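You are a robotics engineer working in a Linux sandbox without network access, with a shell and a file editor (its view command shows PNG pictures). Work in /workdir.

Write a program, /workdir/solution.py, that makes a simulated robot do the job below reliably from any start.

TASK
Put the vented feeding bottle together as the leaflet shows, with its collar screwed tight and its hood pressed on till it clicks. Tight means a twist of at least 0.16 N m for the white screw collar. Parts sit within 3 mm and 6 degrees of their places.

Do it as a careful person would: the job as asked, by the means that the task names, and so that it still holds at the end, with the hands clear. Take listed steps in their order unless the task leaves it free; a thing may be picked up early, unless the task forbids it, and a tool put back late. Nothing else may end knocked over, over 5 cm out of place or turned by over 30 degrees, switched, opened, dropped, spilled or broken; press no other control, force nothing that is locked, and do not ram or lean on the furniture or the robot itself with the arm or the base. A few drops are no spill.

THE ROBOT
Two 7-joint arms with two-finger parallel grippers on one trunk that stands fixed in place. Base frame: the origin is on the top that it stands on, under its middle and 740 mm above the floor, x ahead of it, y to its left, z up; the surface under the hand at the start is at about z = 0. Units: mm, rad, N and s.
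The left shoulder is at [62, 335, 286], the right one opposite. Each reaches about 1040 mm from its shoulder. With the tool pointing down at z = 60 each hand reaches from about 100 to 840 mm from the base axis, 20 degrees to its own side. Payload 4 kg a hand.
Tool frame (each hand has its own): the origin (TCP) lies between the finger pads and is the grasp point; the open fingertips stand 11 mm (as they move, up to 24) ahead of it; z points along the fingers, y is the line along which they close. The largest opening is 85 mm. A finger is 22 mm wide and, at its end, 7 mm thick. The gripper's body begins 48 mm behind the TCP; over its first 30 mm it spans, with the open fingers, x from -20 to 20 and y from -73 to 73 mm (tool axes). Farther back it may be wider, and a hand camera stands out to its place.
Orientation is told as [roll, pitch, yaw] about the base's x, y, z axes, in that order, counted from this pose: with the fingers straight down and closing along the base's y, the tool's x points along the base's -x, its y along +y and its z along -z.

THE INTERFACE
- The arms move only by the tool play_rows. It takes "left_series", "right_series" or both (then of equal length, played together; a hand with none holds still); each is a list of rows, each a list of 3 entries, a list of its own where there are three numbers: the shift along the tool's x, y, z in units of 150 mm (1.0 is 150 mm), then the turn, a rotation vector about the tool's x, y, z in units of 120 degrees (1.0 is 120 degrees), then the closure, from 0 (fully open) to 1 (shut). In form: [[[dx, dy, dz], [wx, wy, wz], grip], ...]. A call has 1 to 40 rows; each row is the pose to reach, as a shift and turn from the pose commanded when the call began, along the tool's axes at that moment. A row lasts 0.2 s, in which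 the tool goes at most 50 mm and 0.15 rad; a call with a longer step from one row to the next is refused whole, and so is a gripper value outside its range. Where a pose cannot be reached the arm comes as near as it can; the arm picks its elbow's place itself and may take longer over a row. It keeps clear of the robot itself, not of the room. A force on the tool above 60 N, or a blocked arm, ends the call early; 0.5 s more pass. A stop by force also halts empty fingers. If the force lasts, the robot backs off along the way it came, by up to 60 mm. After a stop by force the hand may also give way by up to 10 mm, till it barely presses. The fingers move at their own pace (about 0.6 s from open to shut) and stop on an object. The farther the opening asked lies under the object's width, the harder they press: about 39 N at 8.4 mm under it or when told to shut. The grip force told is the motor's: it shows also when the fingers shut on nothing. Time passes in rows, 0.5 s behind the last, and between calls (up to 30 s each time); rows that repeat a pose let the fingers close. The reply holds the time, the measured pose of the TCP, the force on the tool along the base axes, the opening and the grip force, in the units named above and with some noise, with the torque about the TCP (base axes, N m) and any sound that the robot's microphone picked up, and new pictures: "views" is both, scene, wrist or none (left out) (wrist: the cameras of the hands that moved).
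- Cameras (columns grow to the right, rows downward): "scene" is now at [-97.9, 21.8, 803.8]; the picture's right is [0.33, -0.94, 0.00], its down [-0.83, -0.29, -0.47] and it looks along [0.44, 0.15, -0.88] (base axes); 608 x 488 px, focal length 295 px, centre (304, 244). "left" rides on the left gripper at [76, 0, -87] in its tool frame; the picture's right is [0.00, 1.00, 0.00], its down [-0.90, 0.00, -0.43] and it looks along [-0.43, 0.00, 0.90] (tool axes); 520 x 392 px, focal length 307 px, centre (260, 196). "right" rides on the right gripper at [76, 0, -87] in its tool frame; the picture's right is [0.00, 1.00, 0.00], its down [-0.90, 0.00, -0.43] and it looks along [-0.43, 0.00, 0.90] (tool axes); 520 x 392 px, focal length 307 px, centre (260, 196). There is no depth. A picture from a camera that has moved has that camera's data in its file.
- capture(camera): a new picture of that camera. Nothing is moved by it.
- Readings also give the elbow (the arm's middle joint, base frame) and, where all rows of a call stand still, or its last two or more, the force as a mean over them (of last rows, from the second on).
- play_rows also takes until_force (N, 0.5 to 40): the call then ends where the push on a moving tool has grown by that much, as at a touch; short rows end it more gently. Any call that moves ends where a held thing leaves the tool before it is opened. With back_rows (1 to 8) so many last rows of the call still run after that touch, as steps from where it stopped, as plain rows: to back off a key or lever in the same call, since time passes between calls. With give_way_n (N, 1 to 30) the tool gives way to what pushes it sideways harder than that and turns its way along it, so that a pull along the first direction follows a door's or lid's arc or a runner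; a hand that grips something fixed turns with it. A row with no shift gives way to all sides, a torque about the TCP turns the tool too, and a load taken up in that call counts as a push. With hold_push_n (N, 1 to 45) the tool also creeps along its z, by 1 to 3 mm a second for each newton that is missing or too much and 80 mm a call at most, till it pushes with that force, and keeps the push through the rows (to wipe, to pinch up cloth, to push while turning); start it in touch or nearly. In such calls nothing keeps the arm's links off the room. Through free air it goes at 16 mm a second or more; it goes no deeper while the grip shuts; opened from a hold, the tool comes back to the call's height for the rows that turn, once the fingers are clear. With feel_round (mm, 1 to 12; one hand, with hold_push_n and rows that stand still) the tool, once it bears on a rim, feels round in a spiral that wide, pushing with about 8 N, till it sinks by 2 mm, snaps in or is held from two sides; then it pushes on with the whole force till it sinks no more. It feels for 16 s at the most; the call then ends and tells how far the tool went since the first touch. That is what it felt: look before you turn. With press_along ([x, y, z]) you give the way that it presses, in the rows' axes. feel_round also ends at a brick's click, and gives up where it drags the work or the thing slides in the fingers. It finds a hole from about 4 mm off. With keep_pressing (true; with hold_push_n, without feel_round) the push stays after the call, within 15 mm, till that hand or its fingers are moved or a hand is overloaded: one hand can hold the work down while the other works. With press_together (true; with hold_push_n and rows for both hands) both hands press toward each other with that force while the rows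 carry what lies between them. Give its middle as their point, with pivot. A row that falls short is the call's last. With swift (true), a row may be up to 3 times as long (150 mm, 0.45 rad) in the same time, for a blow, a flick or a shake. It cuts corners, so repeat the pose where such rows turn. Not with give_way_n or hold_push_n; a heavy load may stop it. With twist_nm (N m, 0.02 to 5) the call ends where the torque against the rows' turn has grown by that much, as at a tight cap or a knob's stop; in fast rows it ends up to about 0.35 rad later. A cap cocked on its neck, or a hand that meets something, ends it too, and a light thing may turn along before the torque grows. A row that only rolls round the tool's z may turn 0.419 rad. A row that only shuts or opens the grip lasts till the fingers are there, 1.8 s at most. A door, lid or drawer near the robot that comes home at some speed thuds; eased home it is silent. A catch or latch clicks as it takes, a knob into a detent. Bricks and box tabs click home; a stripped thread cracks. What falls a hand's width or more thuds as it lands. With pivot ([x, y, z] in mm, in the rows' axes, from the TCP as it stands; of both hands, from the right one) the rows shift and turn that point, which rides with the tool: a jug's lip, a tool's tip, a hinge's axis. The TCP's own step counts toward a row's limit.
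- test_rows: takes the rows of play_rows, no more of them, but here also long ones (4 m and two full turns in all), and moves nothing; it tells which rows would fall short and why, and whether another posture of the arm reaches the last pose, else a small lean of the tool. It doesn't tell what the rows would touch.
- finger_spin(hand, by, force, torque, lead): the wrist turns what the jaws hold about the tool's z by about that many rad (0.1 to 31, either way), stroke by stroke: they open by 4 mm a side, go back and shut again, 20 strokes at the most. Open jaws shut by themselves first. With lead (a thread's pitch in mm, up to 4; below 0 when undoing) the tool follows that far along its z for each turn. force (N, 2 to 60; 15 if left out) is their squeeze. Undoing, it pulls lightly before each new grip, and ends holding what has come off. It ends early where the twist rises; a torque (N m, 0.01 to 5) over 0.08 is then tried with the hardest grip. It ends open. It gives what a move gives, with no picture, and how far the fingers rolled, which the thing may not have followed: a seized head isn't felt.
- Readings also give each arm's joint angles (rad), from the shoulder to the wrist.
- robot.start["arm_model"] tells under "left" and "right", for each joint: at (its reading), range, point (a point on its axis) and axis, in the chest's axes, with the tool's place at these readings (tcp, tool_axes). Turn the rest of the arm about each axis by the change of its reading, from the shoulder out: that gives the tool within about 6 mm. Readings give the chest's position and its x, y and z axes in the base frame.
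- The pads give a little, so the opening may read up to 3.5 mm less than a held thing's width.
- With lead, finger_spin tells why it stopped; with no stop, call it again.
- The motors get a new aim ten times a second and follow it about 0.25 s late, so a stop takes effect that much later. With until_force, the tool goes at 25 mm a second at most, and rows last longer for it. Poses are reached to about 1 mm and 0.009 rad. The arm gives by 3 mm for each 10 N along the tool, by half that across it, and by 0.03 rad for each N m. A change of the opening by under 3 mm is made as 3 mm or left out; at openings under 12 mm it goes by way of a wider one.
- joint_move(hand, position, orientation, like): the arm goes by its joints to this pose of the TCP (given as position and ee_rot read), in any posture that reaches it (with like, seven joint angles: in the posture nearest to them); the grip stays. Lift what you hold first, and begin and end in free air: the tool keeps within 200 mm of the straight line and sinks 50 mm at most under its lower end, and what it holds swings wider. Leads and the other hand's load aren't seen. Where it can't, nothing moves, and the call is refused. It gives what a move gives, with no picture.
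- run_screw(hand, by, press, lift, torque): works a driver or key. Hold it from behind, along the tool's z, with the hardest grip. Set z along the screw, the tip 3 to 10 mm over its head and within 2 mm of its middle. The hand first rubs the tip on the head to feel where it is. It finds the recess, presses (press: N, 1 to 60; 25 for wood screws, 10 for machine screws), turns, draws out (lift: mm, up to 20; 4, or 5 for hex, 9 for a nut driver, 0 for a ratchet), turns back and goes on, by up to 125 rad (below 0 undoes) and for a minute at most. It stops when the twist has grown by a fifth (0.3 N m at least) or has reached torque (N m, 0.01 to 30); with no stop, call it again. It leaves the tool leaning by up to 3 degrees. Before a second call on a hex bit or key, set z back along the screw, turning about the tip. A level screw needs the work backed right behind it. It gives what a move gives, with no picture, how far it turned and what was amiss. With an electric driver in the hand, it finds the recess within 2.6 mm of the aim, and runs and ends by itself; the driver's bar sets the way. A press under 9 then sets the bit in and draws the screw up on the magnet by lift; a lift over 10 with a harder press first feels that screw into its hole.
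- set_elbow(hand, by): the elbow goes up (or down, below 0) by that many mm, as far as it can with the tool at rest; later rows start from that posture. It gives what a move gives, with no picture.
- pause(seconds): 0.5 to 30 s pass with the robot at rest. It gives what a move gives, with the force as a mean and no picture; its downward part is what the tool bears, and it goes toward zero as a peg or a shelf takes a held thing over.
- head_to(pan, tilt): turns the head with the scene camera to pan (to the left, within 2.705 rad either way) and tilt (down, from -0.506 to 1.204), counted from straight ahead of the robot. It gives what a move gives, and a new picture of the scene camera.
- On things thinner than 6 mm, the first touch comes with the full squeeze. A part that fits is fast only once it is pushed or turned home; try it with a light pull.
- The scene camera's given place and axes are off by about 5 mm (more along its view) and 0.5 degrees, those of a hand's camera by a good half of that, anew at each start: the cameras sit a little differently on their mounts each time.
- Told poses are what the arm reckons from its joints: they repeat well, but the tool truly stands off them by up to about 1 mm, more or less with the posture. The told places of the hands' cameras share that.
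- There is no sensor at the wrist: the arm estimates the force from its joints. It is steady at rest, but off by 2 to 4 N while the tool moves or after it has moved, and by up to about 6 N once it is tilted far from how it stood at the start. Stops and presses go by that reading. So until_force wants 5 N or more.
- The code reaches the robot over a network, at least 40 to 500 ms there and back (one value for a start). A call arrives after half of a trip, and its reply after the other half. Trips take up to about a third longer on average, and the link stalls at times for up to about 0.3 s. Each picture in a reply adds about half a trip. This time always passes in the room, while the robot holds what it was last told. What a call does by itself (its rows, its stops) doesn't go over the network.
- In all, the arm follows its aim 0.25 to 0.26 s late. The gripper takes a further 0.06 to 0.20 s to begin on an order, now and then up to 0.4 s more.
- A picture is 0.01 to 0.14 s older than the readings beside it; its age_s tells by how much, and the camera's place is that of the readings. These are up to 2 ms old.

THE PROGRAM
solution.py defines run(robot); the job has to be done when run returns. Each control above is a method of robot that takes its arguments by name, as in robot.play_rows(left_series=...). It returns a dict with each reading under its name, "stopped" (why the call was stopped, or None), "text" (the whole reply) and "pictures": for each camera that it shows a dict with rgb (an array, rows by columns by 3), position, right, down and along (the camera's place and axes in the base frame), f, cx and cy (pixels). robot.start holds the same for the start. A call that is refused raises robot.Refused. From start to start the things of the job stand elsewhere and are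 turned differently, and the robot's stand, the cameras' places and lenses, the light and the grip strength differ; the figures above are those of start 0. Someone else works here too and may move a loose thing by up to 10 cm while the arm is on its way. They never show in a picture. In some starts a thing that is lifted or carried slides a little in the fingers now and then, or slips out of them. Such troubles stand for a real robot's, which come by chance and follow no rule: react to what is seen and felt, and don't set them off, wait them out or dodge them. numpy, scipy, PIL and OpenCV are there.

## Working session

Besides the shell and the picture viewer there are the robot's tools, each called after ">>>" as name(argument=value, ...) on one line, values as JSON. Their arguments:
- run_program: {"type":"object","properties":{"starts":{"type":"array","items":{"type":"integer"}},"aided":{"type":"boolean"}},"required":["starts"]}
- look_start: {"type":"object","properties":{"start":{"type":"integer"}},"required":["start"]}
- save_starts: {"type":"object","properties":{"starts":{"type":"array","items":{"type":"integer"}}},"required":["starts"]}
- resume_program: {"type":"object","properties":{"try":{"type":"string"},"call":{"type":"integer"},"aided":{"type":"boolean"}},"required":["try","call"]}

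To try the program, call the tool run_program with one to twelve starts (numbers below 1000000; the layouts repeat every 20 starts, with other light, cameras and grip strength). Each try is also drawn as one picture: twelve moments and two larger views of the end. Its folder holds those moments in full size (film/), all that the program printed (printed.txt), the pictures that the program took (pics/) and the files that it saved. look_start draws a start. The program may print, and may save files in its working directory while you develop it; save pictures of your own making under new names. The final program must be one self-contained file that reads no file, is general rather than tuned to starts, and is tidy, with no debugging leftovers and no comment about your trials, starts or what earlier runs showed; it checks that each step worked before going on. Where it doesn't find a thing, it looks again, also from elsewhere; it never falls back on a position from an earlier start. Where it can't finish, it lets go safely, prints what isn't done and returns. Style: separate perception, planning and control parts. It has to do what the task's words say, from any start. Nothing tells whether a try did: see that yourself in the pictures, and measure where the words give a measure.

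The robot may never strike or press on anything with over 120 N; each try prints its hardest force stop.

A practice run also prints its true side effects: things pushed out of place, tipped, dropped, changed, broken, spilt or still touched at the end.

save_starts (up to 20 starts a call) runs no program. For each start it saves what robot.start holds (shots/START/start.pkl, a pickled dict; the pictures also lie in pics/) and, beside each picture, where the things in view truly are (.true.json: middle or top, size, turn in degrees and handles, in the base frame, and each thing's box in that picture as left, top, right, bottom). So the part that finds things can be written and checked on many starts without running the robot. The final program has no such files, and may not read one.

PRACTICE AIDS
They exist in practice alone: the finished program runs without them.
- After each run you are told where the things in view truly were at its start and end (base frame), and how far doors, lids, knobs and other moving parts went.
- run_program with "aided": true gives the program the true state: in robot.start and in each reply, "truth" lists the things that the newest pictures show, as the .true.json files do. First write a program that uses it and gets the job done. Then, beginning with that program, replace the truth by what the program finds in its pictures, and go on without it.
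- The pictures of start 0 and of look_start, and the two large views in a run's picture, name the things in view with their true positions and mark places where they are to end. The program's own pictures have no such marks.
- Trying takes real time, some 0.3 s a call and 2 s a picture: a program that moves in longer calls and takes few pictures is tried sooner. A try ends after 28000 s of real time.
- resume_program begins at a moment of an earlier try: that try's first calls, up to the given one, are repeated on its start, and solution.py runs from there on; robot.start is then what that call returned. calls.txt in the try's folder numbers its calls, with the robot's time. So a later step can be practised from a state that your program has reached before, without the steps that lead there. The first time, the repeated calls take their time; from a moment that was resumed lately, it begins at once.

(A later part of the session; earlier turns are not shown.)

```bash
cd /workdir; sed -n 1,300p src/d_control.py
```

```text
# ======================================================================================
# Control: the hands, and the steps of the job
# ======================================================================================

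ROW_SHIFT, ROW_TURN, MOST_ROWS = 150.0, np.radians(120.0), 40
STILL = (np.zeros(3), np.zeros(3))
TOUCH = 6.0                 # N
TIGHT_TWIST = 0.5           # N m, well over the 0.16 asked for
ATTEMPTS = 9


class Setback(Exception):
    """A step went wrong in a way that another attempt may mend."""


class Failure(Exception):
    """The job can't be finished."""


class Link:
    """The robot, its latest readings, and how many clicks it has heard."""

    def __init__(self, robot):
        self.robot = robot
        self.readings = dict(robot.start)
        self.clicks = 0

    def call(self, control, **arguments):
        try:
            reply = getattr(self.robot, control)(**arguments)
        except self.robot.Refused as refusal:
            raise Setback(f"the robot refused {control} ({refusal})") from refusal
        self.readings.update(reply)
        self.clicks += any(line.strip().startswith("heard") and ("snap" in line or "click" in line)
                           for line in reply["text"].splitlines())
        return reply


class Hand:
    def __init__(self, link, arm):
        self.link, self.arm, self.side = link, arm, arm.side
        self.asked = FULL_OPENING
        self.load = None
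        self.way_out = []       # frames that lead it off the bottle's side
        self.is_parked = False

    def read(self, name):
        return np.array(self.link.readings[f"{self.side}_{name}"], float)

    @property
    def frame(self):
        return Frame(self.read("position"), Rotation.from_euler("xyz", self.read("ee_rot")).as_matrix() @ TOOL_DOWN)

    @property
    def opening(self):
        return float(self.read("gripper_width"))

    def holds(self, part):
        """Whether the fingers have been stopped by something of the part's width."""
        if part is TEAT:
            return 1.2 < self.read("finger_force") and self.opening < part.width
        return abs(self.opening - part.width) < 4.5

    def play(self, rows, **options):
        closure = float(np.clip(1 - self.asked / FULL_OPENING, 0, 1))
        series = [[list(shift / ROW_SHIFT), list(swing / ROW_TURN), closure] for shift, swing in rows]
        self.is_parked = False
        stopped = self.link.call("play_rows", **{f"{self.side}_series": series}, **options)["stopped"]
        if self.load and "left the tool" in (stopped or ""):
            self.drop_load()
        return stopped

    def drop_load(self):
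        part, self.load = self.load.part, None
        raise Setback(f"the {part.name} slipped out of the fingers")

    def move(self, goal, stride=30.0):
        """Goes straight to a goal in free air, easing in and out."""
        start = self.frame
        shift = start.R.T @ (goal.p - start.p)
        swing = Rotation.from_matrix(start.R.T @ goal.R).as_rotvec()
        count = int(1.5 * max(np.linalg.norm(shift) / stride, np.linalg.norm(swing) / 0.13)) + 1
        if count >= MOST_ROWS:
            self.move(start.toward(goal, 0.5), stride)
            return self.move(goal, stride)
        shares = np.arange(1, count + 1) / count
        stopped = self.play([(share * shift, share * swing) for share in np.r_[shares ** 2 * (3 - 2 * shares), 1.0]])
        if stopped or self.frame.gap(goal)[0] > 15:
            raise Setback(f"the {self.side} hand didn't get where it was sent ({stopped or 'out of reach'})")

    def settle(self, goal):
        """Moves, and takes out the small error that is left."""
        self.move(goal)
        distance, angle = self.frame.gap(goal)
        if distance > 0.35 or angle > 0.005:
            self.move(goal)

    def feel(self, goal, force=TOUCH):
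        """Goes slowly to the goal or till it meets that force, and tells whether it did."""
        start = self.frame
        shift = start.R.T @ (goal.p - start.p)
        count = min(int(np.linalg.norm(shift) / 2.5) + 1, MOST_ROWS)
        return bool(self.play([(shift * k / count, np.zeros(3)) for k in range(1, count + 1)], until_force=force))

    def press(self, force):
        """Pushes straight down with that force; the arm gives by a mm for every 3 N."""
        return self.feel(self.frame.shifted(-UP * (8 + force / 2)), force)

    def grip(self, opening):
        if opening != self.asked or abs(opening - self.opening) > 2:
            self.asked = opening
            self.play([STILL] * 6)

    def take_hold(self, part):
        """Shuts the fingers, and tells whether they come to hold the part with a steady force."""
        self.grip(part.squeeze)
        for _ in range(4):
            force = self.read("finger_force")
            self.link.call("pause", seconds=0.5)
            if abs(self.read("finger_force") - force) < 2 + 0.12 * force:
                return self.holds(part)
        return False

    def rise(self):
        here = self.frame
        if here.p[2] < TRAVEL_HEIGHT - 5:
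            self.move(self.arm.aloft(here), stride=42.0)

    def swing_to(self, goal):
        """Goes by the joints, high over the table, in pieces short enough to foresee."""
        self.rise()
        self.is_parked = False
        first, last = self.read("joint angles"), self.arm.joints(goal)
        count = int(np.max(np.abs(last - first) / [1.0, 1.0, 1.0, 1.2, 1.2, 1.2, 7.0])) + 1
        for k in range(1, count + 1):
            joints = first + (last - first) * k / count
            frame = goal if k == count else self.arm.frame(joints)
            frame = frame.at_height(max(frame.p[2], TRAVEL_HEIGHT))
            self.link.call("joint_move", hand=self.side, position=list(frame.p), like=list(joints),
                           orientation=list(Rotation.from_matrix(frame.R @ TOOL_DOWN).as_euler("xyz")))

    def travel(self, goal):
        """Goes to a goal in free air: straight where that is near, else from above."""
        distance, angle = self.frame.gap(goal)
        if distance > 110 or angle > 0.1:
            self.swing_to(self.arm.aloft(goal))
        if self.frame.gap(goal)[0] > 2:
            self.move(goal, stride=42.0)

    def park(self):
        if not self.is_parked:
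            self.swing_to(self.arm.parked())
            self.is_parked = True

    def withdraw(self):
        """Takes the empty hand off whatever it is at, and opens it."""
        if self.opening < FULL_OPENING - 3:
            self.grip(FULL_OPENING if self.way_out else min(max(self.opening + PLAY, self.asked), FULL_OPENING))
        while self.way_out:
            self.move(self.way_out.pop())
        if self.frame.p[2] < 205:
            self.move(self.frame.backed(np.clip(180 - self.frame.p[2], 65, FAR_HOVER)))
        self.grip(FULL_OPENING)

    def look(self):
        picture = self.link.call("capture", camera=self.side)["pictures"][self.side]
        return View(picture, self.side, self.frame, self.opening)


class Job:
    def __init__(self, robot):
        self.link = Link(robot)
        self.world = World()
        self.eyes = Eyes(self.world)
        self.planner = Planner(robot.start, self.world)
        self.hands = {side: Hand(self.link, self.planner.arms[side]) for side in SIDES}
        self.working = self.hands["left"]
        self.shunned = []       # grasps at which the present step went wrong
        self.jammed = False
        self.screwed = 0.0      # how far the collar has been turned
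        self.clicks_before = 0

    def use(self, side):
        """Parks the other hand and returns this one."""
        self.hands[SIDES[side == "left"]].park()
        self.working = self.hands[side]
        return self.working

    def sides(self):
        return sorted(SIDES, key=lambda side: side != self.working.side)

    # ---- looking ----

    def views_from(self, side, frames):
        for frame in frames:
            try:
                self.use(side).swing_to(frame)
            except Setback as setback:
                print(f"A look is left out: {setback}.")
            else:
                yield self.working.look()

    def survey(self):
        for hand in self.hands.values():
            hand.rise()
        views = []
        for further in (False, True):
            for side in self.sides():
                views += self.views_from(side, self.planner.lookouts(side, further))
            missing = self.eyes.survey(views)
            if not missing:
                return
        raise Failure("not found: " + ", ".join(missing))

    def searching(self, place, thorough):
        """Yields ever more views, and how far round the place they are to be searched."""
        views = []
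        if not thorough:
            if angle_between(-self.working.frame.R[:, 2], UP) < 0.6:
                views.append(self.working.look())
                yield views, 130
            for side in self.sides():
                for view in self.views_from(side, self.planner.viewpoints(side, place)):
                    views.append(view)
                    yield views, 200
        for further in (False, True):
            for side in self.sides():
                views += self.views_from(side, self.planner.lookouts(side, further))
            yield views, 1000

    def find(self, thing, place, thorough=False):
        """Looks for a thing near a place, then from round it, then all over the table."""
        world, eyes = self.world, self.eyes
        if thing is not BOTTLE:
            eyes.lose(thing)
        at_bottle = thing is not BOTTLE and np.hypot(*(place - world.places[BOTTLE].foot)[:2]) < 90
        for views, reach in self.searching(place, thorough):
            if eyes.locate(thing, views, place, reach) or at_bottle and eyes.locate_on_top(thing, views, reach):
                return
        raise Failure(f"the {thing.name} is not to be found")

    def measure(self, hand, thing):
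        if not self.eyes.measure(thing, hand.look()):
            raise Setback(f"the {thing.name} is not where it was")

    def close_in(self, hand, thing, grasp, holder=None):
        """Brings the open fingers round the top part of a thing, measuring it from ever nearer."""
        def goal():
            return grasp_frame(grasp.handle, self.world.members(thing)[0][1], grasp.frame.R)

        start = goal().backed(HOVER + 20 if holder else FAR_HOVER)
        hand.travel(start)
        hand.grip(FULL_OPENING)
        calibrated = self.eyes.begin(thing, hand.side)
        self.measure(hand, thing)
        if not calibrated:
            for frame in self.planner.swivels(hand.side, start, holder):
                hand.move(frame)
                self.measure(hand, thing)
            hand.move(start)
        hand.move(goal().backed(HOVER))
        self.measure(hand, thing)
        hand.asked = grasp.handle.width + PLAY
        hand.settle(goal().backed(35))
        if hand.feel(goal(), 7.0) and hand.frame.gap(goal())[0] > 2.5:
            raise Setback(f"the fingers touched something on their way to the {thing.name}")
        self.measure(hand, thing)
        distance = hand.frame.gap(goal())[0]
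        if distance > 7:
            raise Setback(f"the {thing.name} has been moved")
        self.eyes.end(thing, hand.side)
        if distance > 1.2:
            hand.settle(goal())

    # ---- fitting a part ----

    def seize(self, part, grasp):
        hand = self.use(grasp.side)
        self.shunned.append(grasp)
        self.close_in(hand, part, grasp)
        if not hand.take_hold(grasp.handle):
            raise Setback(f"the fingers didn't get hold of the {part.name}")
        self.shunned.pop()
        return hand

    def lift_fallen(self, part, grasp):
        hand = self.seize(part, grasp)
        origin = self.world.places.pop(part)
        hand.load = Load(part, origin, origin.within(hand.frame), np.zeros(3))
        hand.move(hand.frame.backed(30).shifted(UP * 30), stride=25.0)
        return hand

    def set_down(self, hand, down):
        """Sets the load on the table at that frame, and looks how it stands there."""
        hand.travel(down.shifted(UP * 25))
        hand.feel(down.shifted(-10 * UP))
        part, hand.load = hand.load.part, None
        hand.withdraw()
```

```bash
cd /workdir; sed -n 300,600p src/d_control.py
```

```text
        hand.withdraw()
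        self.find(part, down.p)

    def stand_up(self, part):
        """Takes a part that has fallen over or into a tight spot, and sets it down where it is easier to take."""
        plan = self.planner.righting(part, self.shunned)
        if plan is None:
            raise Setback(f"no hand can take the {part.name}")
        grasp, down = plan
        self.set_down(self.lift_fallen(part, grasp), down)

    def turn_over(self, part):
        """Passes a part that stands on its head from hand to hand, and sets it down the right way up."""
        plan = self.planner.turning_over(part, self.shunned)
        if plan is None:
            return self.stand_up(part)
        grasp, offer, taking, down = plan
        giver, taker = self.lift_fallen(part, grasp), self.hands[taking.side]
        giver.swing_to(offer.backed(30))
        giver.settle(offer)
        if not giver.holds(grasp.handle):
            giver.drop_load()
        taker.swing_to(taking.frame.backed(FAR_HOVER))
        taker.asked = part.width + PLAY
        taker.settle(taking.frame.backed(40))
        taker.feel(taking.frame, 7.0)
        if not taker.take_hold(part):
            taker.grip(FULL_OPENING)
            taker.move(taking.frame.backed(FAR_HOVER))
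            taker.park()
            raise Setback(f"the {part.name} didn't pass from hand to hand")
        held = giver.load.pose.carried_by(giver.frame).within(taker.frame)
        giver.load, taker.load, self.working = None, Load(part, self.world.homes[part], held, np.zeros(3)), taker
        giver.grip(FULL_OPENING)
        giver.move(offer.backed(FAR_HOVER))
        giver.park()
        self.set_down(taker, down)

    def take(self, part):
        for _ in range(4):
            grasp = self.planner.pick(part, self.working.side, self.shunned)
            if grasp:
                break
            if self.world.places[part].is_upside_down:
                self.turn_over(part)
            else:
                self.stand_up(part)
        else:
            raise Setback(f"the {part.name} doesn't come to stand")
        hand = self.seize(part, grasp)
        hand.load = self.eyes.take_up(part, hand.look())
        if not hand.load:
            raise Setback(f"the {part.name} isn't seen in the fingers")
        del self.world.places[part]
        return hand

    def check_load(self, hand):
        """Looks how the load sits in the fingers now, and returns the view."""
        view = hand.look()
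        if not self.eyes.follow(hand.load, view) and not hand.holds(hand.load.part):
            hand.drop_load()
        return view

    def aim(self, hand):
        """Carries the load up to the bottle, looks at both, and returns the tool's axes for seating it."""
        load = hand.load
        hand.move(self.planner.carrying(load.part, load.pose, hand.frame), stride=25.0)
        for _ in range(3):
            expected = self.world.places[BOTTLE].foot
            _, down = self.planner.setting(hand.side, load.part, load.pose, hand.frame)
            if down is None:
                raise Setback(f"the {hand.side} hand can't bring the {load.part.name} to the bottle")
            views, over = [], self.planner.carrying(load.part, load.pose, down)
            for height in (0, 90):
                hand.move(self.planner.beside(over.shifted(UP * height)), stride=25.0)
                views.append(self.check_load(hand))
                if self.eyes.locate(BOTTLE, views[-1:], expected, 130, [(load.part, load.pose.carried_by(hand.frame))]):
                    break
            else:
                raise Setback("the bottle is not where it was")
            if len(views) == 1 and np.linalg.norm(self.world.places[BOTTLE].foot - expected) < 15:
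                return down.R
        raise Setback("the bottle doesn't stay in its place")

    def seating(self, hand, axes):
        return seat_frame(hand.load.pose, self.world.seat_of(hand.load.part), axes)

    def lower(self, hand, axes):
        """Brings the load down to a little above its seat."""
        load = hand.load
        over = self.planner.carrying(load.part, load.pose, self.seating(hand, axes))
        gap = UP * min(over.p[2] - self.seating(hand, axes).p[2], 45.0 if load.part is TUBE else 30.0)
        hand.move(over, stride=25.0)
        hand.move(self.seating(hand, axes).shifted(gap))
        self.check_load(hand)
        hand.settle(self.seating(hand, axes).shifted(gap))

    def push_home(self, hand):
        """Sets the load on its seat and pushes on it. Tells whether it went down far enough."""
        part, goal = hand.load.part, self.seating(hand, hand.frame.R)
        touched = hand.feel(goal.shifted(-7 * UP))
        for force in (part.push / 2, part.push):
            if touched and force and (hand.frame.p[2] > goal.p[2] + part.ride + 1.0 or part is PLUG and force < part.push):
                hand.press(force)
        return hand.frame.p[2] < goal.p[2] + part.ride + part.leeway and (touched or part is TEAT)

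    def set_on(self, hand):
        for _ in range(3):
            self.lower(hand, self.aim(hand))
            if self.push_home(hand):
                return
        raise Setback(f"the {hand.load.part.name} doesn't go on")

    def let_go(self, hand):
        part, seated = hand.load.part, self.seating(hand, hand.frame.R)
        hand.load = None
        if part is TEAT:        # free of the pinch it slips over the boss, pushed by its flange
            hand.grip(part.width + 1)
            hand.feel(seated.shifted(-8 * UP))
            if hand.frame.p[2] > seated.p[2] + 1.0:
                hand.press(25.0)
        hand.grip(part.width + PLAY)
        hand.move(hand.frame.shifted(UP * 65))
        hand.grip(FULL_OPENING)

    def is_seated(self, part):
        """Looks whether the part sits on the bottle as it should."""
        hand, views = self.working, []
        for rise in (0, 40):
            if rise:
                hand.move(self.planner.beside(hand.frame.shifted(UP * rise)))
            views.append(hand.look())
            pose = self.eyes.inspect(part, views)
            if pose and self.world.at_seat(part, pose, 3.0 if part is TEAT else 8.0, part.leeway + 1.0):
                return True
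        return False

    def fit_part(self, part):
        hand = self.take(part)
        if not (self.world.at_seat(part, hand.load.origin, 2.0, 10.0) and self.push_home(hand)):
            self.set_on(hand)
        self.let_go(hand)
        if not self.is_seated(part):
            raise Setback(f"the {part.name} doesn't sit right")
        self.world.fitted.append(part)

    # ---- screwing and clicking ----

    def hold_bottle(self, holder):
        hand = self.use(holder.side)
        aloft, above, near, frame = self.planner.holder_path(holder)
        hand.swing_to(aloft)
        hand.grip(FULL_OPENING)
        hand.move(above, stride=42.0)
        hand.way_out = [above]
        if self.eyes.has_moved(hand.look()):
            raise Setback("the bottle has been moved")
        hand.settle(near)
        hand.way_out.append(near)
        if hand.feel(frame, 7.0) and hand.frame.gap(frame)[0] > 12:
            raise Setback("the fingers touched something on their way to the bottle")
        if not hand.take_hold(BOTTLE):
            raise Setback("the fingers didn't get hold of the bottle")

    def spin(self, hand, by):
        """Turns the collar, and tells whether the twist rose to what is asked."""
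        reply = self.link.call("finger_spin", hand=hand.side, by=by, force=15.0, torque=TIGHT_TWIST,
                               lead=np.sign(by) * THREAD_PITCH)
        hand.asked = hand.opening
        self.screwed += reply["fingers rolled"]
        return "rose to the torque" in reply["text"]

    def tighten(self):
        world, plan = self.world, self.planner.screwing()
        if plan is None:
            raise Failure("the hands can't reach the bottle and its collar together")
        holder, turner = plan
        self.hold_bottle(holder)
        hand = self.working = self.hands[turner.side]
        self.close_in(hand, BOTTLE, turner, holder)
        if self.jammed:
            self.spin(hand, -7.0)
        if not any(self.spin(hand, 14.0) for _ in range(3)):
            raise Setback("the collar doesn't get tight")
        world.tight = True
        hand.withdraw()
        self.jammed = not (self.is_seated(COLLAR) or abs(self.screwed / (2 * np.pi) * THREAD_PITCH - THREAD_TRAVEL) < 0.5)
        if self.jammed:
            world.tight = False
            raise Setback("the collar got tight before it was down")
        self.withdraw()

    def click_hood(self):
        hand = self.working
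        top = self.world.seat_of(HOOD).at(HOOD.height)
        grasp = self.planner.pressing(hand.side, top, hand.frame)
        if grasp is None:
            raise Setback("no hand can press on the hood")
        hand = self.use(grasp.side)
        hand.travel(grasp.frame.backed(45))
        self.eyes.begin(BOTTLE, hand.side)
        self.measure(hand, BOTTLE)
        frame = grasp.frame.shifted(self.world.seat_of(HOOD).at(HOOD.height) - top)
        hand.asked = PRESS_OPENING
        hand.settle(frame.shifted(UP * 20))
        hand.grip(PRESS_OPENING)
        hand.feel(frame.shifted(-4 * UP))
        if self.link.clicks == self.clicks_before:
            hand.press(40.0)
        if self.link.clicks == self.clicks_before:
            hand.play([STILL] * 15, hold_push_n=45.0, press_along=list(hand.frame.R.T @ -UP))
        hand.move(frame.shifted(UP * 45))
        hand.grip(FULL_OPENING)
        if self.link.clicks == self.clicks_before or not self.is_seated(HOOD):
            raise Setback("the hood hasn't clicked home")
        self.world.clicked = True

    # ---- the whole job ----

    def put_back(self, hand):
        """Sets the load down where it was taken from."""
        load = hand.load
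        down = seat_frame(load.pose, load.origin, hand.frame.R)
        lifted = self.planner.carrying(load.part, load.pose, hand.frame)
        hand.move(lifted if hand.frame.p[2] < TRAVEL_HEIGHT else hand.arm.aloft(down), stride=25.0)
        hand.move(self.planner.carrying(load.part, load.pose, down), stride=25.0)
        hand.settle(down.shifted(UP * (STAND.height + 10 if load.part is TUBE else 15)))
        hand.feel(down.shifted(-5 * UP))
        hand.load = None
        self.world.places[load.part] = load.origin

    def withdraw(self):
        """Frees both hands and takes them off the things: the one on top first."""
        if self.working.load:
            self.put_back(self.working)
        self.working.withdraw()
        for hand in self.hands.values():
            if hand.way_out and hand is not self.working:
                self.use(hand.side).withdraw()

    def recover(self, part, thorough):
        """After a setback: frees the hands, and finds out where things are now."""
        world, last = self.world, self.working.frame.p
        try:
            self.withdraw()
        except Setback:
            self.withdraw()
        if part not in world.fitted:
            self.find(part, world.places[part].at(part.tips) if part in world.places else last, thorough)
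        if part in world.fitted or not world.on_bottle(part):
            self.find(BOTTLE, world.places[BOTTLE].foot, thorough)

    def persist(self, part, step, *arguments):
        """Does a step that has to do with the part, again and again if need be."""
        self.shunned = []
        for attempt in range(ATTEMPTS):
            try:
                return step(*arguments)
            except Setback as setback:
                print(f"Another attempt is needed: {setback}.")
                self.recover(part, thorough=attempt % 3 == 2)
        raise Failure(f"{ATTEMPTS} attempts at the {part.name} went wrong")

    def assemble(self):
        self.survey()
        for part in ORDER:
            self.clicks_before = self.link.clicks
            self.persist(part, self.fit_part, part)
            if part is COLLAR:
                self.persist(part, self.tighten)
        self.persist(HOOD, self.click_hood)

    def finish(self):
        """Lets go of everything and takes the hands clear."""
        for _ in range(2):
            try:
                self.withdraw()
                return self.working.rise()
            except Setback as setback:
                print(f"While the hands were taken clear, {setback}.")


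def run(robot):
    job = Job(robot)
    try:
        job.assemble()
    except (Failure, Setback) as trouble:
        print(f"Stopped, because {trouble}. Not done: {'; '.join(job.world.left_to_do())}.")
    else:
        print("The bottle is put together: the collar is tight and the hood has clicked.")
    job.finish()
```

```bash
cd /workdir; sed -n 1,330p src/b_see.py
```

```text
# ======================================================================================
# Perception: the outlines of the known shapes are fitted to the edges in the pictures
# ======================================================================================

# Half sections (radius, height); a third entry marks a corner that shows as an edge.
SECTIONS = {
    BOTTLE: [(0, 0), (27, 0), (29, 3), (29, 99), (23, 108), (23, 125, 1), (20, 125, 1), (20, 115), (0, 115)],
    TUBE: [(0, 0), (4, 0), (4, 79), (19.7, 94.5), (19.7, 112.5), (23, 112.5), (23, 121, 1), (17.2, 121, 1),
           (17.2, 105), (0, 105)],
    PLUG: [(0, 0), (16.5, 0, 1), (16.5, 6), (23, 6), (23, 8.5), (12, 8.5, 1), (12, 17.4, 1), (2.6, 17.6, 1), (2.6, 14), (0, 14)],
    TEAT: [(0, 0), (23, 0), (23, 3), (18.4, 3, 1), (18.4, 13), (15.8, 20.2), (6.1, 29, 1), (6.1, 37.5), (4.2, 41), (0, 41)],
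    COLLAR: [(24.9, 0, 1), (28.8, 0), (28.8, 26.7, 1), (24, 26.7), (24, 34, 1), (18.8, 34, 1), (18.8, 24.8), (24.9, 24.8)],
    HOOD: [(0, 0), (27, 0), (27, 24), (24, 34.7), (17.8, 41, 1), (0, 41)],
    STAND: [(0, 0), (9, 0), (9, 64), (0, 64)],
}
# Colours, as angle (degrees) and length of (log(red / green), log(blue / green)).
TINTS = {TUBE: (142, 0.50), PLUG: (236, 0.58), TEAT: (290, 0.49), HOOD: (133, 0.30)}
SHEET = float(np.hypot(LEAFLET_HEIGHT, LEAFLET_LEAN))
TABLE = np.array([[40.0, -560.0], [920.0, 560.0]])


def tip_reach(opening):
    """How far the fingertips stand ahead of the TCP."""
    return float(np.interp(opening, [0, 22, 46, 58, 72, 85], [24, 24, 22, 20, 16.5, 11]))


def axes_of(pose):
    return turn_onto(UP, pose.axis) if pose.axis[2] > -0.999 else TOOL_DOWN


class Shape:
    """The solid that a half section sweeps."""
    CELL = 0.25

    def __init__(self, section):
        self.corners = np.array([corner[:2] for corner in section], float)
        self.sharp = [len(corner) > 2 for corner in section]
        self.runs = unit(np.roll(self.corners, -1, axis=0) - self.corners)
        solid = np.zeros((int(self.corners[:, 1].max() / self.CELL) + 9, 130), np.uint8)
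        cv2.fillPoly(solid, [np.round(self.corners / self.CELL + [0, 4]).astype(np.int32)], 1)
        self.solid = cv2.erode(solid, np.ones((5, 5), np.uint8)).astype(bool)

    def lowest(self, pose):
        return pose.foot[2] + (self.corners @ [-np.sin(pose.tilt), np.cos(pose.tilt)]).min()

    def pierced(self, starts, directions, steps):
        """Which of those rays, in the shape's own axes, go through it."""
        ray = starts[:, None] + directions[:, None] * steps[..., None]
        rows = np.clip(ray[..., 2] / self.CELL + 4.5, 0, self.solid.shape[0] - 1).astype(int)
        columns = np.minimum(np.hypot(ray[..., 0], ray[..., 1]) / self.CELL + 0.5, self.solid.shape[1] - 1)
        return self.solid[rows, columns.astype(int)].any(axis=1)

    def hides(self, pose, points, eye):
        axes, height = axes_of(pose), self.corners[:, 1].max()
        starts, directions = (points - pose.foot) @ axes, unit(eye - points) @ axes
        nearest = np.einsum("ij,ij->i", UP * height / 2 - starts, directions)
        steps = np.maximum(nearest[:, None] + np.arange(-1, 1, 1.5 / (height / 2 + 25)) * (height / 2 + 25), 1.0)
        return self.pierced(starts, directions, steps)

    def candidates(self, eye, spacing):
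        """Points and directions of its corners and of the lines where it curves out of sight."""
        away, facing = np.hypot(*eye[:2]) + 1e-6, np.arctan2(eye[1], eye[0])
        points, tangents = [], []
        for k, (radius, z) in enumerate(self.corners):
            before, run = self.runs[k - 1], self.runs[k]
            if radius == 0:
                continue
            angles = np.linspace(0, 2 * np.pi, int(2 * np.pi * radius / spacing) + 4, endpoint=False)
            seen = [r[1] * (away * np.cos(angles) - radius) - r[0] * (eye[2] - z) > 0 for r in (before, run)]
            convex = before[0] * run[1] > before[1] * run[0]
            angles = facing + angles[seen[0] | seen[1] if self.sharp[k] else (seen[0] != seen[1]) & convex]
            c, s = np.cos(angles), np.sin(angles)
            points.append(np.c_[radius * c, radius * s, np.full(len(c), z)])
            tangents.append(np.c_[-s, c, 0 * c])
            cosine = (radius + run[0] / run[1] * (eye[2] - z)) / away if run[1] > 0 else 1.0
            if abs(cosine) < 1:
                length = np.linalg.norm(self.corners[(k + 1) % len(self.corners)] - self.corners[k])
                count = int(length / spacing) + 1
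                radii, heights = (self.corners[k] + np.outer((np.arange(count) + 0.5) / count * length, run)).T
                for angle in facing + np.array([-1, 1]) * np.arccos(cosine):
                    points.append(np.outer(radii, heading(angle)) + np.outer(heights, UP))
                    tangents.append(np.tile(run[0] * heading(angle) + run[1] * UP, (count, 1)))
        return np.concatenate(points), np.concatenate(tangents)

    def edges(self, pose, eye, spacing):
        """Its edges as seen from eye: points, directions, and which side of each is empty (or 0)."""
        axes = axes_of(pose)
        eye = axes.T @ (eye - pose.foot)
        points, tangents = self.candidates(eye, spacing)
        shown = ~self.pierced(points, unit(eye - points), 0.9 * np.arange(1, 42) ** 1.25)
        points, tangents = points[shown], tangents[shown]
        rays = unit(points - eye)
        aside = unit(np.cross(rays, tangents))
        steps = np.sinh(np.linspace(-3, 3, 71)) * 9
        full = [self.pierced(points + sign * 1.2 * aside, rays, steps) for sign in (-1, 1)]
        return pose.foot + points @ axes.T, tangents @ axes.T, full[0].astype(float) - full[1]


SHAPES = {part: Shape(section) for part, section in SECTIONS.items()}


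def resting(part, axis, floor):
    """The pose of a part with that axis on a floor, with the place where it is gripped over the origin."""
    pose = Pose(-part.tips * axis, axis)
    return pose.shifted(UP * (floor - SHAPES[part].lowest(pose)))


def resting_poses(part, step, propped=False):
    """The ways in which a loose part may stand or lie on a tray or the table, at headings a step (degrees) apart."""
    tilts = [0, *part.rests]
    tilts += [tilt + by for tilt in tilts for by in (-22, 22) if propped and 0 < tilt + by < 180]
    axes = [np.cos(tilt) * UP + np.sin(tilt) * heading(azimuth) for tilt in np.radians(tilts)
            for azimuth in np.radians(np.arange(0, 360, step if np.sin(tilt) > 0.1 else 360))]
    return [resting(part, axis, TRAY_FLOOR * 0.6) for axis in axes]


def is_borne(part, pose):
    """Whether the part is at a height where the table or a tray can bear it."""
    return -5.0 < SHAPES[part].lowest(pose) < 16.0


def sample(image, pixels):
    """Bilinear values of an image at pixels (..., 2); zero outside."""
    flat = pixels.reshape(-1, 2).astype(np.float32)
    spare = -len(flat) % 512
    flat = np.concatenate([flat, np.zeros((spare, 2), np.float32)]).reshape(-1, 512, 2)
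    values = cv2.remap(image, flat, None, cv2.INTER_LINEAR).reshape(flat.shape[0] * 512, -1)
    return values[:len(values) - spare].reshape(*pixels.shape[:-1], *image.shape[2:])


def box_hides(low, high, points, eye):
    """Which points a box with those corners hides from eye (all in the box's axes)."""
    span = points - eye
    span = np.where(np.abs(span) < 1e-9, 1e-9, span)
    a, b = (low - eye) / span, (high - eye) / span
    enter, leave = np.minimum(a, b).max(axis=-1), np.maximum(a, b).min(axis=-1)
    return (enter < leave) & (enter < 1) & (leave > 0)


class View:
    """A picture, with the camera's place and the maps that the fits read."""

    def __init__(self, picture, side, frame, opening):
        self.picture = picture
        self.side, self.frame, self.opening = side, frame, opening
        self.rgb = np.asarray(picture["rgb"], np.float32)
        self.told = Frame(np.array(picture["position"], float),
                          Rotation.from_matrix(np.array([picture[k] for k in ("right", "down", "along")]).T).as_matrix())
        self.camera = self.told
        self.focal, self.centre = picture["f"], np.array([picture["cx"], picture["cy"]]) - 0.5
        self.board = None       # the leaflet's sheet, once its place is known
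        self.maps = {}

    def correct(self, mount):
        """Shifts and turns the camera in its own axes, by mount (6 numbers)."""
        self.camera = Frame(self.told.p + self.told.R @ mount[:3], self.told.R @ turn(mount[3:]))

    def project(self, points):
        local = (points - self.camera.p) @ self.camera.R
        return self.centre + self.focal * local[..., :2] / np.maximum(local[..., 2:], 1.0)

    def shows(self, points):
        """Which points lie in the picture and are not behind the camera's own hand."""
        pixels = self.project(points)
        shown = ((pixels > 3) & (pixels < np.array(self.rgb.shape[1::-1]) - 4)).all(axis=-1)
        if self.board is not None:
            local, eye = ((p - self.board.p) @ self.board.R for p in (points, self.camera.p))
            shown &= ~box_hides(np.array([-LEAFLET_WIDTH / 2 - 3, -1, -3]), np.array([LEAFLET_WIDTH / 2 + 3, 4, SHEET + 3]), local, eye)
        if self.frame is not None:
            local, eye = ((p - self.frame.p) @ self.frame.R for p in (points, self.camera.p))
            half, tip = self.opening / 2, tip_reach(self.opening)
            boxes = (((-12, half, tip - 40), (12, half + 10, tip + 1)), ((-14, half + 5, -50), (14, half + 20, tip - 18)),
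                     ((-18, half + 5, -90), (18, 78, tip - 38)), ((-20, 0, -90), (20, 78, -48)))
            for low, high in boxes:
                for mirror in ([1, 1, 1], [1, -1, 1]):
                    shown &= ~box_hides(np.array(low), np.array(high), local * mirror, eye * mirror)
        return shown

    def edge_map(self, blur, faint):
        """Edge strength, from 0 to 1, as a vector at twice the angle of the edge's normal."""
        grain, knee = (1.0, 0.004) if faint else (0.7, 0.04)
        if (faint, 0) not in self.maps:
            smooth = cv2.GaussianBlur(self.rgb, (0, 0), grain)
            mixed = smooth @ np.float32([[0.33, 1.0, 0.5], [0.34, -1.0, 0.5], [0.33, 0.0, -1.0]])
            level = cv2.GaussianBlur(mixed[..., 0], (0, 0), 5.0) + 25
            gx, gy = (cv2.Scharr(mixed, -1, *order) / (32 * level[..., None]) for order in ((1, 0), (0, 1)))
            xx, xy, yy = (gx * gx).sum(2), (gx * gy).sum(2), (gy * gy).sum(2)
            strength = np.sqrt(xx + yy) + 1e-6
            self.maps[faint, 0] = np.dstack([xx - yy, 2 * xy]) / (strength * (strength + knee))[..., None]
        if (faint, blur) not in self.maps:
            gain = np.float32(np.hypot(1, blur / (2.1 * grain)))
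            self.maps[faint, blur] = gain * cv2.GaussianBlur(self.maps[faint, 0], (0, 0), blur)
        return self.maps[faint, blur]

    def hues(self):
        """Log ratios of red and of blue to green, counted from the picture's grey."""
        if "hues" not in self.maps:
            logs = np.log(cv2.GaussianBlur(self.rgb, (0, 0), 0.7) + 6)
            hues = logs[..., [0, 2]] - logs[..., 1:2]
            self.maps["hues"] = hues - np.median(hues[::4, ::4], axis=(0, 1))
        return self.maps["hues"]

    def tint_map(self, part, blur):
        """From 0 to 1: how much each pixel has the part's colour."""
        if (part, 0) not in self.maps:
            angle, length = TINTS[part]
            along, across = (self.hues() @ np.float32(heading(np.radians(angle + a))[:2]) for a in (0, 90))
            self.maps[part, 0] = np.clip((along - 1.2 * np.abs(across)) / (0.75 * length) - 0.15, 0, 1)
        if (part, blur) not in self.maps:
            self.maps[part, blur] = cv2.GaussianBlur(self.maps[part, 0], (0, 0), blur)
        return self.maps[part, blur]

    def tint_near(self, part, point, radius):
        pixel, span = self.project(point), radius * self.focal / np.linalg.norm(point - self.camera.p)
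        (left, top), (right, bottom) = (np.maximum(pixel + sign * span, 0).astype(int) for sign in (-1, 1))
        return self.tint_map(part, 1.2)[top:bottom, left:right].sum() > 0.02 * span * span

    def response(self, part, points, tangents, empty, blur):
        """How well the picture agrees with a part's edges, point by point."""
        pixels = self.project(points)
        run = unit(self.project(points + 0.5 * tangents) - pixels)
        edge = sample(self.edge_map(blur, faint=part is BOTTLE), pixels)
        agreement = edge[..., 0] * (run[..., 1] ** 2 - run[..., 0] ** 2) - 2 * edge[..., 1] * run[..., 0] * run[..., 1]
        if part in TINTS:
            tint, out = self.tint_map(part, blur), run[..., ::-1] * [-1, 1] * (0.7 + blur)
            agreement = agreement + empty * (sample(tint, pixels - out) - sample(tint, pixels + out))
        return agreement


class Outline:
    """The edges of a part that one view shows."""

    def __init__(self, view, part, pose, others=(), spacing=1.5, squash=1.0):
        points, tangents, empty = SHAPES[part].edges(pose, view.camera.p, spacing)
        if squash != 1.0:
            jaws = view.frame.R[:, 1]
            narrow = np.eye(3) - (1 - squash) * np.outer(jaws, jaws)
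            points, tangents = pose.foot + (points - pose.foot) @ narrow, tangents @ narrow
        shown = view.shows(points)
        for other, at in others:
            shown &= ~SHAPES[other].hides(at, points, view.camera.p)
        self.view, self.part, self.share = view, part, shown.sum() / max(len(shown), 1)
        self.points, self.tangents, self.empty = points[shown], tangents[shown], empty[shown]

    def total(self, points, blur):
        """The summed response with its points at those places (..., n, 3)."""
        return self.view.response(self.part, points, self.tangents, self.empty, blur).sum(axis=-1)

    def colours(self):
        """How much of the part's colour there is just inside its silhouette, point by point."""
        inward = unit(np.cross(self.tangents, self.points - self.view.camera.p)) * self.empty[:, None]
        pixels = self.view.project(self.points + 2.5 * inward)[self.empty != 0]
        return sample(self.view.tint_map(self.part, 0), pixels) if len(pixels) else np.zeros(0)


@dataclass(frozen=True, eq=False)
class Freedom:
    """A way in which a fit may move a thing: a shift, or a turn about its pivot."""
    direction: np.ndarray
    spread: float           # how far it is expected to be off
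    reach: float = 0.0      # how far the first, coarse search goes
    turns: bool = False


@dataclass(frozen=True, eq=False)
class Fit:
    poses: list
    score: float            # the mean response of the edges that show
    sights: float           # in how many views, counting parts of one, it shows
    length: float = 0.0     # of all the edges that show
    coloured: bool = False  # whether the first member has its own colour

    @property
    def weight(self):
        return self.score * self.sights / (self.sights + 1.0)

    @property
    def pose(self):
        return self.poses[0]


def level_freedoms(reach):
    return [Freedom(np.eye(3)[k], reach, reach) for k in (0, 1)]


def turning_freedoms(pose):
    """How a loose part's axis may be off: a lying one can point anywhere, any may be propped up a little."""
    if pose.lies:
        return [Freedom(UP, 0.25, 0.3, turns=True), Freedom(unit(np.cross(UP, pose.axis)), 0.15, turns=True)]
    return [Freedom(np.eye(3)[k], 0.08, turns=True) for k in (0, 1)]


def fit(views, members, freedoms, others=(), squash=1.0):
    """Moves the members [(part, pose)] as one thing to where the views show them best."""
    parts, poses = zip(*members)
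    pivot = poses[0].at(parts[0].tips)
    pixel = min(np.linalg.norm(view.camera.p - pivot) / view.focal for view in views)
    scales = np.array([pixel / 25 if f.turns else pixel for f in freedoms])
    spreads = np.array([f.spread for f in freedoms])
    twists = np.array([np.roll(np.r_[f.direction, 0, 0, 0], 3 * f.turns) for f in freedoms])
    amounts, moved, spacing = np.zeros(len(freedoms)), list(poses), max(1.2, 2.5 * pixel)
    for blur in (2.5, 1.2, 0.0):
        hiding = [(part, pose) for part, pose in zip(parts, moved) if part is not BOTTLE]
        outlines = [Outline(view, part, pose, [h for h in hiding if h[0] is not part] + list(others), spacing, squash)
                    for view in views for part, pose in zip(parts, moved)]
        sights = sum(outline.share for outline in outlines) / len(parts)
        outlines = [outline for outline in outlines if len(outline.points)]
        count = sum(len(outline.points) for outline in outlines)
        if count < 12:
            return Fit(list(poses), 0.0, sights)
        centre = pivot + (amounts @ twists)[:3]
        flows = [twists[:, None, :3] + np.cross(twists[:, None, 3:], o.points - centre) for o in outlines]

        def score(steps):
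            return sum(o.total(o.points + np.tensordot(steps * scales, flow, 1), blur)
                       for o, flow in zip(outlines, flows)) / count

        def cost(steps):
            return 0.03 * np.log1p((((amounts + steps * scales) / spreads) ** 2).sum(axis=-1)) - score(steps)

        steps = np.zeros(len(freedoms))
        if blur > 2:
            counts = [int(f.reach / scale / 2.5) for f, scale in zip(freedoms, scales)]
            grid = np.stack(np.meshgrid(*[2.5 * np.arange(-n, n + 1) for n in counts]), -1).reshape(-1, len(counts))
            steps = grid[np.argmin(np.concatenate([cost(chunk) for chunk in np.array_split(grid, len(grid) // 500 + 1)]))]
        simplex = steps + np.vstack([np.zeros(len(steps)), np.eye(len(steps)) * (0.6 + blur / 2)])
        steps = minimize(cost, steps, method="Nelder-Mead", options=dict(initial_simplex=simplex, xatol=0.04, fatol=1e-3)).x
        best = float(score(steps))
```

```bash
cd /workdir; sed -n 330,670p src/b_see.py
```

```text
        best = float(score(steps))
        amounts = amounts + steps * scales
        twist = amounts @ twists
        swing = turn(twist[3:])
        moved = [Pose(pivot + twist[:3] + swing @ (pose.foot - pivot), swing @ pose.axis) for pose in poses]
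    colours = np.concatenate([o.colours() for o in outlines if o.part is parts[0] and o.part in TINTS] + [np.zeros(1)])
    return Fit(moved, best, sights, count * spacing, parts[0] not in TINTS or colours.mean() > 0.2)


def grid_over(low, high, step):
    xs, ys = (np.arange(a, b + step / 2, step) for a, b in zip(low, high))
    return np.array([[x, y, 0.0] for x in xs for y in ys])


def apart(places, distance, count):
    """The first few of those places that keep a distance from each other."""
    chosen = []
    for place in places:
        if len(chosen) < count and all(np.linalg.norm(place - other) > distance for other in chosen):
            chosen.append(place)
    return chosen


def search(views, members, area, others=(), count=4):
    """The best fits of the members [(part, pose)], given about the origin, anywhere in the area."""
    tile, part = 66.0, members[0][0]
    shifts = grid_over([-30, -30], [30, 30], 6.0)
    peaks = []
    for centre in grid_over(area[0], area[1], tile):
        middle = centre + members[0][1].at(part.height * 0.8)
        seeing = [view for view in views if view.shows(middle + 25 * np.vstack([np.eye(3), -np.eye(3)])).any()]
        if part in TINTS and not any(view.tint_near(part, middle, tile) for view in seeing):
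            continue
        totals, points = np.zeros(len(shifts)), 0
        for view in seeing:
            blur = min(2.5 * 2 ** round(np.log2(max(0.4 * 4 * view.focal / np.linalg.norm(middle - view.camera.p), 1))), 10)
            for member, pose in members:
                outline = Outline(view, member, Pose(pose.foot + centre, pose.axis), spacing=7.0)
                if len(outline.points):
                    totals += outline.total(outline.points + shifts[:, None], blur)
                    points += len(outline.points)
        peaks.append((totals.max() / (points + 40), centre + shifts[totals.argmax()]))
    places = apart([place for _, place in sorted(peaks, key=lambda peak: -peak[0])], 20.0, count)
    return [fit(views, [(member, pose.shifted(place)) for member, pose in members], level_freedoms(10.0), others)
            for place in places]


def search_loose(views, part, area, others):
    """Fits of a part in every way that it may have come to rest, at the likeliest places of the area."""
    rough = [found for pose in resting_poses(part, 30 if part is TUBE else 60) for found in search(views, [(part, pose)], area, others)]
    places = [found.pose.at(part.tips) * [1, 1, 0] for found in sorted(rough, key=lambda found: -found.weight) if found.coloured]
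    fits = [fit(views, [(part, pose.shifted(place))], level_freedoms(10.0) + [Freedom(UP, 3.0)] + turning_freedoms(pose), others)
            for rank, place in enumerate(apart(places, 35.0, 3)) for pose in resting_poses(part, 40, propped=rank < 2)]
    return [found for found in rough + fits if is_borne(part, found.pose)]


def board_of(leaflet):
    """The frame of the leaning sheet: x along its foot, z up the sheet."""
    return Frame(leaflet.p, leaflet.R @ turn([-np.arctan2(LEAFLET_LEAN, LEAFLET_HEIGHT), 0, 0]))


def leaflet_scores(views, placings, blur, density):
    """How well the leaflet's border shows at each placing (x, y, yaw)."""
    along_, up = np.array([LEAFLET_WIDTH, 0, 0]), np.array([0, LEAFLET_LEAN, LEAFLET_HEIGHT])
    shares = (np.arange(density) + 0.5)[:, None] / density
    local = np.vstack([(shares - 0.5) * along_ + k * up for k in (0, 1)] + [shares * up + k * along_ for k in (-0.5, 0.5)])
    runs = np.repeat(unit(np.array([along_, up])), 2 * density, axis=0)
    axes = turn(placings[:, 2:] * UP).astype(np.float32)
    points = np.einsum("nij,kj->nki", axes, local) + (placings * [1, 1, 0])[:, None]
    tangents = np.einsum("nij,kj->nki", axes, runs)
    return sum(view.response(None, points, tangents, 0, blur).mean(axis=1) for view in views) / len(views)


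def find_leaflet(views, parts_middle):
    """The leaflet's frame and score; it stands near the parts and faces them."""
    placings = np.array([[*(parts_middle + back * heading(yaw + np.pi / 2) + aside * heading(yaw))[:2], yaw]
                         for yaw in np.radians(np.arange(0, 360, 4)) for back in range(70, 440, 16)
                         for aside in range(-288, 289, 24)])
    scores = np.concatenate([leaflet_scores(views, chunk, 7.0, 5) for chunk in np.array_split(placings, 20)])
    best, tried = (0.0, None), []
    for placing in placings[np.argsort(-scores)[:400]]:
        if len(tried) < 12 and all(np.abs((placing - earlier) / [40, 40, 0.15]).max() > 1 for earlier in tried):
            tried.append(placing)
            for blur in (7.0, 2.5):
                simplex = placing + np.vstack([np.zeros(3), np.diag([1.5, 1.5, 0.006]) * blur])
                result = minimize(lambda x: -leaflet_scores(views, x[None], blur, 24)[0], placing, method="Nelder-Mead",
                                  options=dict(initial_simplex=simplex, xatol=0.5, fatol=1e-3))
                placing = result.x
            best = max(best, (-result.fun, Frame(placing * [1, 1, 0], turn(UP * placing[2]))), key=lambda b: b[0])
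    return best


class Calibration:
    """How a hand's camera sits off its told place, from series of views of things that stood still."""
    SPREAD = np.array([3.0, 3.0, 5.0, 0.005, 0.005, 0.005])
    MOST_MISFIT = 25.0          # that one more sighting may add

    def __init__(self):
        self.mount, self.misfit = np.zeros(6), 0.0
        self.heights = []       # for each thing, the height expected and how far that may be off
        self.sightings = []     # the thing's number, the camera's told place and axes, the point as it saw it
        self.keep()

    def keep(self):
        """Lets the latest series count for good."""
        self.kept = self.mount, self.misfit, tuple(self.heights), tuple(self.sightings)

    def forget(self):
        """Drops the latest series, unless it was kept."""
        self.mount, self.misfit = self.kept[:2]
        self.heights, self.sightings = map(list, self.kept[2:])

    def begin(self, height, spread):
        self.forget()
        self.heights.append((height, spread))

    def add(self, view, point):
        """Takes a sighting of the latest thing. Returns its place, or None where the sightings disagree."""
        seen = (point - view.camera.p) @ view.camera.R
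        self.sightings.append((len(self.heights) - 1, view.told.p, view.told.R, seen))
        things, eyes, axes, seen = (np.array(column) for column in zip(*self.sightings))
        heights, spreads = np.array(self.heights).T
        ranges = np.linalg.norm(seen, axis=1, keepdims=True)
        rays = np.einsum("nij,nj->ni", axes, seen / ranges)

        def points(mount):
            return eyes + np.einsum("nij,nj->ni", axes, mount[:3] + seen @ turn(mount[3:]).T)

        def misses(unknowns):
            mount, places = unknowns[:6], unknowns[6:].reshape(-1, 3)
            off = points(mount) - places[things]
            deep = (off * rays).sum(axis=1, keepdims=True)
            errors = np.hstack([(off - deep * rays) / (0.25 + ranges / 1000), deep / (ranges / 110) ** 2]).ravel()
            softened = errors / np.sqrt((1 + np.hypot(1, errors)) / 2)
            return np.r_[softened, mount / self.SPREAD, (places[:, 2] - heights) / spreads]

        places = np.zeros((len(heights), 3))
        places[things] = points(self.mount)
        best = least_squares(misses, np.r_[self.mount, places.ravel()], x_scale=np.r_[self.SPREAD, np.full(places.size, 3.0)])
        if 2 * best.cost > self.misfit + self.MOST_MISFIT:
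            return None
        self.mount, self.misfit = best.x[:6], 2 * best.cost
        last = points(self.mount)[-1]
        return last + rays[-1] * (best.x[-1] - last[2]) / rays[-1, 2]


class Eyes:
    """Keeps the world up to date with what the views show."""
    LEAST_SCORE = {BOTTLE: 0.42, TUBE: 0.38, PLUG: 0.38, TEAT: 0.42, COLLAR: 0.33, HOOD: 0.33}

    def __init__(self, world):
        self.world = world
        self.cameras = {side: Calibration() for side in SIDES}

    def prepare(self, *views):
        for view in views:
            view.correct(self.cameras[view.side].mount)
            view.board = self.world.leaflet and board_of(self.world.leaflet)

    def plain(self, part, found):
        return found.score >= self.LEAST_SCORE[part] and found.sights >= 0.35 and found.coloured

    def outstanding(self, thing, fits):
        """The best of the fits that have room, if it is clearly better than those elsewhere."""
        fits = sorted((found for found in fits if found.coloured and self.world.has_room(thing, found.pose)),
                      key=lambda found: -found.weight)
        here = [found for found in fits if np.linalg.norm(found.pose.at(thing.tips) - fits[0].pose.at(thing.tips)) < 35]
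        if not fits or fits[0].weight <= 1.2 * max((found.weight for found in fits if found not in here), default=0.0):
            return None

        def evidence(found):    # a pose that shows more edges wins if those are there too
            return (found.score - 0.55 * fits[0].score) * found.length * 1.2 ** found.pose.is_level * 1.05 ** found.pose.stands
        return max(here, key=evidence)

    def discover(self, part, views, area=TABLE):
        """Adds a part to the world, if that lacks it and the views show it standing in the area."""
        world = self.world
        if part not in world.places:
            members = [(part, Pose(UP * TRAY_FLOOR * (part is not BOTTLE)))]
            found = self.outstanding(part, search(views, members, area, world.others(part), count=6))
            if found and found.weight > 0.24:
                world.places[part] = world.homes[part] = found.pose

    def survey(self, views):
        """Adds to the world what it lacks, and returns the names of what is still missing."""
        world = self.world
        self.prepare(*views)
        for part in (PLUG, TEAT, TUBE, HOOD, COLLAR):       # the most telling colours first
            self.discover(part, views)
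        if TUBE in world.places:
            world.places[STAND] = world.places[TUBE]
        feet = np.array([world.places[part].foot[:2] for part in ORDER if part in world.places])
        if len(feet):
            score, leaflet = find_leaflet(views, np.r_[feet.mean(axis=0), 0.0])
            world.leaflet = leaflet if score > 0.12 else None
            self.prepare(*views)
        if len(feet) == len(ORDER):
            self.discover(BOTTLE, views, (feet.min(axis=0) - 100, feet.max(axis=0) + 100))
            self.discover(BOTTLE, views)
        return [part.name for part in (BOTTLE,) + ORDER if part not in world.places] + ["leaflet"] * (not world.leaflet)

    def lose(self, part):
        """Drops what was believed of a part, and what the cameras learned from it."""
        self.world.places.pop(part, None)
        self.world.disturbed.add(part)
        for camera in self.cameras.values():
            camera.forget()

    def locate(self, thing, views, place, reach, held=()):
        """Looks for the bottle, or for a loose part, within reach of a place. Tells whether it was found."""
        world = self.world
        self.prepare(*views)
        area = np.clip([place[:2] - reach, place[:2] + reach], TABLE[0] - 100, TABLE[1] + 100)
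        others = world.others(thing) + list(held)
        if thing is BOTTLE:
            members = [(part, pose.shifted(-world.places[BOTTLE].foot)) for part, pose in world.members(BOTTLE)]
            fits = search(views, members, area, others)
        else:
            members = [(thing, None)]
            fits = search_loose(views, thing, area, others)
        found, (top, pose) = self.outstanding(thing, fits), members[0]
        if found is None or not self.plain(top, found):
            return False
        as_expected = found.pose.stands and found.pose.is_level and np.hypot(*(found.pose.foot - place)[:2]) < 125
        if not as_expected and found.sights < 1.3:      # one view may show a drawing, or mistake the tilt
            return False
        world.places[thing] = Pose(found.pose.foot - pose.foot) if thing is BOTTLE else found.pose
        return True

    def locate_on_top(self, part, views, reach):
        """Looks whether a lost part lies on top of the bottle, and notes its pose if so."""
        world = self.world
        world.fitted.append(part)
        found = self.locate(BOTTLE, views, world.places[BOTTLE].foot, reach)
        world.fitted.remove(part)
        pose = found and self.inspect(part, views)
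        if pose:
            world.places[part] = pose
        return bool(pose)

    def has_moved(self, view):
        """Whether a view from the side plainly shows the bottle elsewhere than it was."""
        world = self.world
        self.prepare(view)
        was = world.places[BOTTLE].foot
        members = [(part, pose.shifted(-was)) for part, pose in world.members(BOTTLE)] + [(BOTTLE, Pose(np.zeros(3)))]
        found = self.outstanding(BOTTLE, search([view], members, (was[:2] - 130, was[:2] + 130)))
        if not found or not self.plain(COLLAR, found):
            return False
        shift, ray = found.poses[-1].foot - was, unit((was - view.camera.p) * [1, 1, 0])
        return abs(shift @ ray) > 30 or abs(np.cross(shift, ray)[2]) > 12

    def begin(self, thing, side):
        """Starts a series of measurements of a thing that stands still. Tells whether the camera has had one before."""
        part, pose = self.world.members(thing)[0]
        spread = 2.0 if thing is BOTTLE else 3.0 if thing in self.world.disturbed else 0.5
        self.cameras[side].begin(pose.at(part.tips)[2], spread)
        return bool(self.cameras[side].sightings)

    def end(self, thing, side):
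        """Ends a series; the camera goes on learning from it if the way the thing stands is certain."""
        if thing not in self.world.disturbed:
            self.cameras[side].keep()

    def measure(self, thing, view):
        """Refines the thing's place, and the camera's with it. Tells whether the thing is still there."""
        world = self.world
        self.prepare(view)
        members = world.members(thing)
        part, pose = members[0]
        ray = unit(pose.at(part.tips) - view.camera.p)
        across = unit(np.cross(ray, view.camera.R[:, 0]))
        freedoms = [Freedom(across, 6.0, 12.0), Freedom(np.cross(ray, across), 6.0, 12.0), Freedom(ray, 5.0)]
        loose = thing in world.disturbed
        found = fit([view], members, freedoms + turning_freedoms(pose) * loose, world.others(thing))
        camera = self.cameras[view.side]
        place = camera.add(view, found.pose.at(part.tips)) if self.plain(part, found) else None
        if place is None:
            camera.forget()
        elif thing is BOTTLE:
            world.places[thing] = Pose(place * [1, 1, 0])
        else:
            axis = UP * np.sign(found.pose.axis[2]) if found.pose.is_level else found.pose.axis
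            world.places[thing] = Pose(place - part.tips * axis, axis)
        return place is not None

    def fit_held(self, part, view, pose, tilting=False):
        """A held part's pose in the tool frame, or None where it doesn't show."""
        self.prepare(view)
        x, y, z = view.frame.R.T
        freedoms = [Freedom(x, 4.0, 9.0), Freedom(z, 4.0, 9.0), Freedom(y, 1.0)]
        freedoms += [Freedom(y, 0.07, 0.15, turns=True)] * tilting
        squash = min(view.opening / part.width, 1.0) if part is TEAT else 1.0
        found = fit([view], [(part, pose.carried_by(view.frame))], freedoms, squash=squash)
        return found.pose.within(view.frame) if found.coloured and found.score > 0.75 * self.LEAST_SCORE[part] else None

    def take_up(self, part, view):
        """The load of a hand that has just shut on a part, and thereby centred it."""
        origin = self.world.places[part]
        pose = origin.within(view.frame)
        seen = self.fit_held(part, view, pose.shifted([0, -pose.at(part.tips)[1], 0]))
        if seen is None:
            return None
        off = seen.foot - pose.foot
        return Load(part, origin, pose.shifted(off * [0, 1, 0]), np.clip(off * [1, 0, 1], -2.5, 2.5))

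    def follow(self, load, view):
        """Notes how the load has slid or turned in the fingers. Tells whether it is still seen there."""
        part, expected = load.part, load.pose.shifted(load.bias)
        seen = self.fit_held(part, view, expected, tilting=True)
        turned = seen is not None and angle_between(seen.axis, expected.axis) > np.radians(3.0)
        if seen is not None and not turned:
            seen = self.fit_held(part, view, expected)
        if seen is None:
            return False
        slide, ray = seen.at(part.tips) - expected.at(part.tips), unit(expected.at(part.tips) - CAMERA_PLACE)
        if turned or abs(slide @ ray) > 3.0 or abs(np.cross(slide, ray)[1]) > 0.9:
            load.pose = seen.shifted(-load.bias)
        else:
            load.pose = load.pose.shifted(slide * [0, 1, 0])
        return True

    def inspect(self, part, views):
        """The pose of a part that should be on the bottle, or None where it isn't seen there."""
        world = self.world
        self.prepare(*views)
        x, y, _ = np.eye(3)
        freedoms = [Freedom(x, 3.0, 9.0), Freedom(y, 3.0, 9.0), Freedom(UP, 3.0, 9.0),
                    Freedom(x, 0.03, turns=True), Freedom(y, 0.03, turns=True)]
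        others = [(TEAT, world.seat_of(TEAT))] * (part is COLLAR)
        seat = world.seat_of(part)
        found = fit(views, [(part, seat)], freedoms, others)
        return found.pose if self.plain(part, found) and found.pose.foot[2] > seat.foot[2] - 9 else None
```

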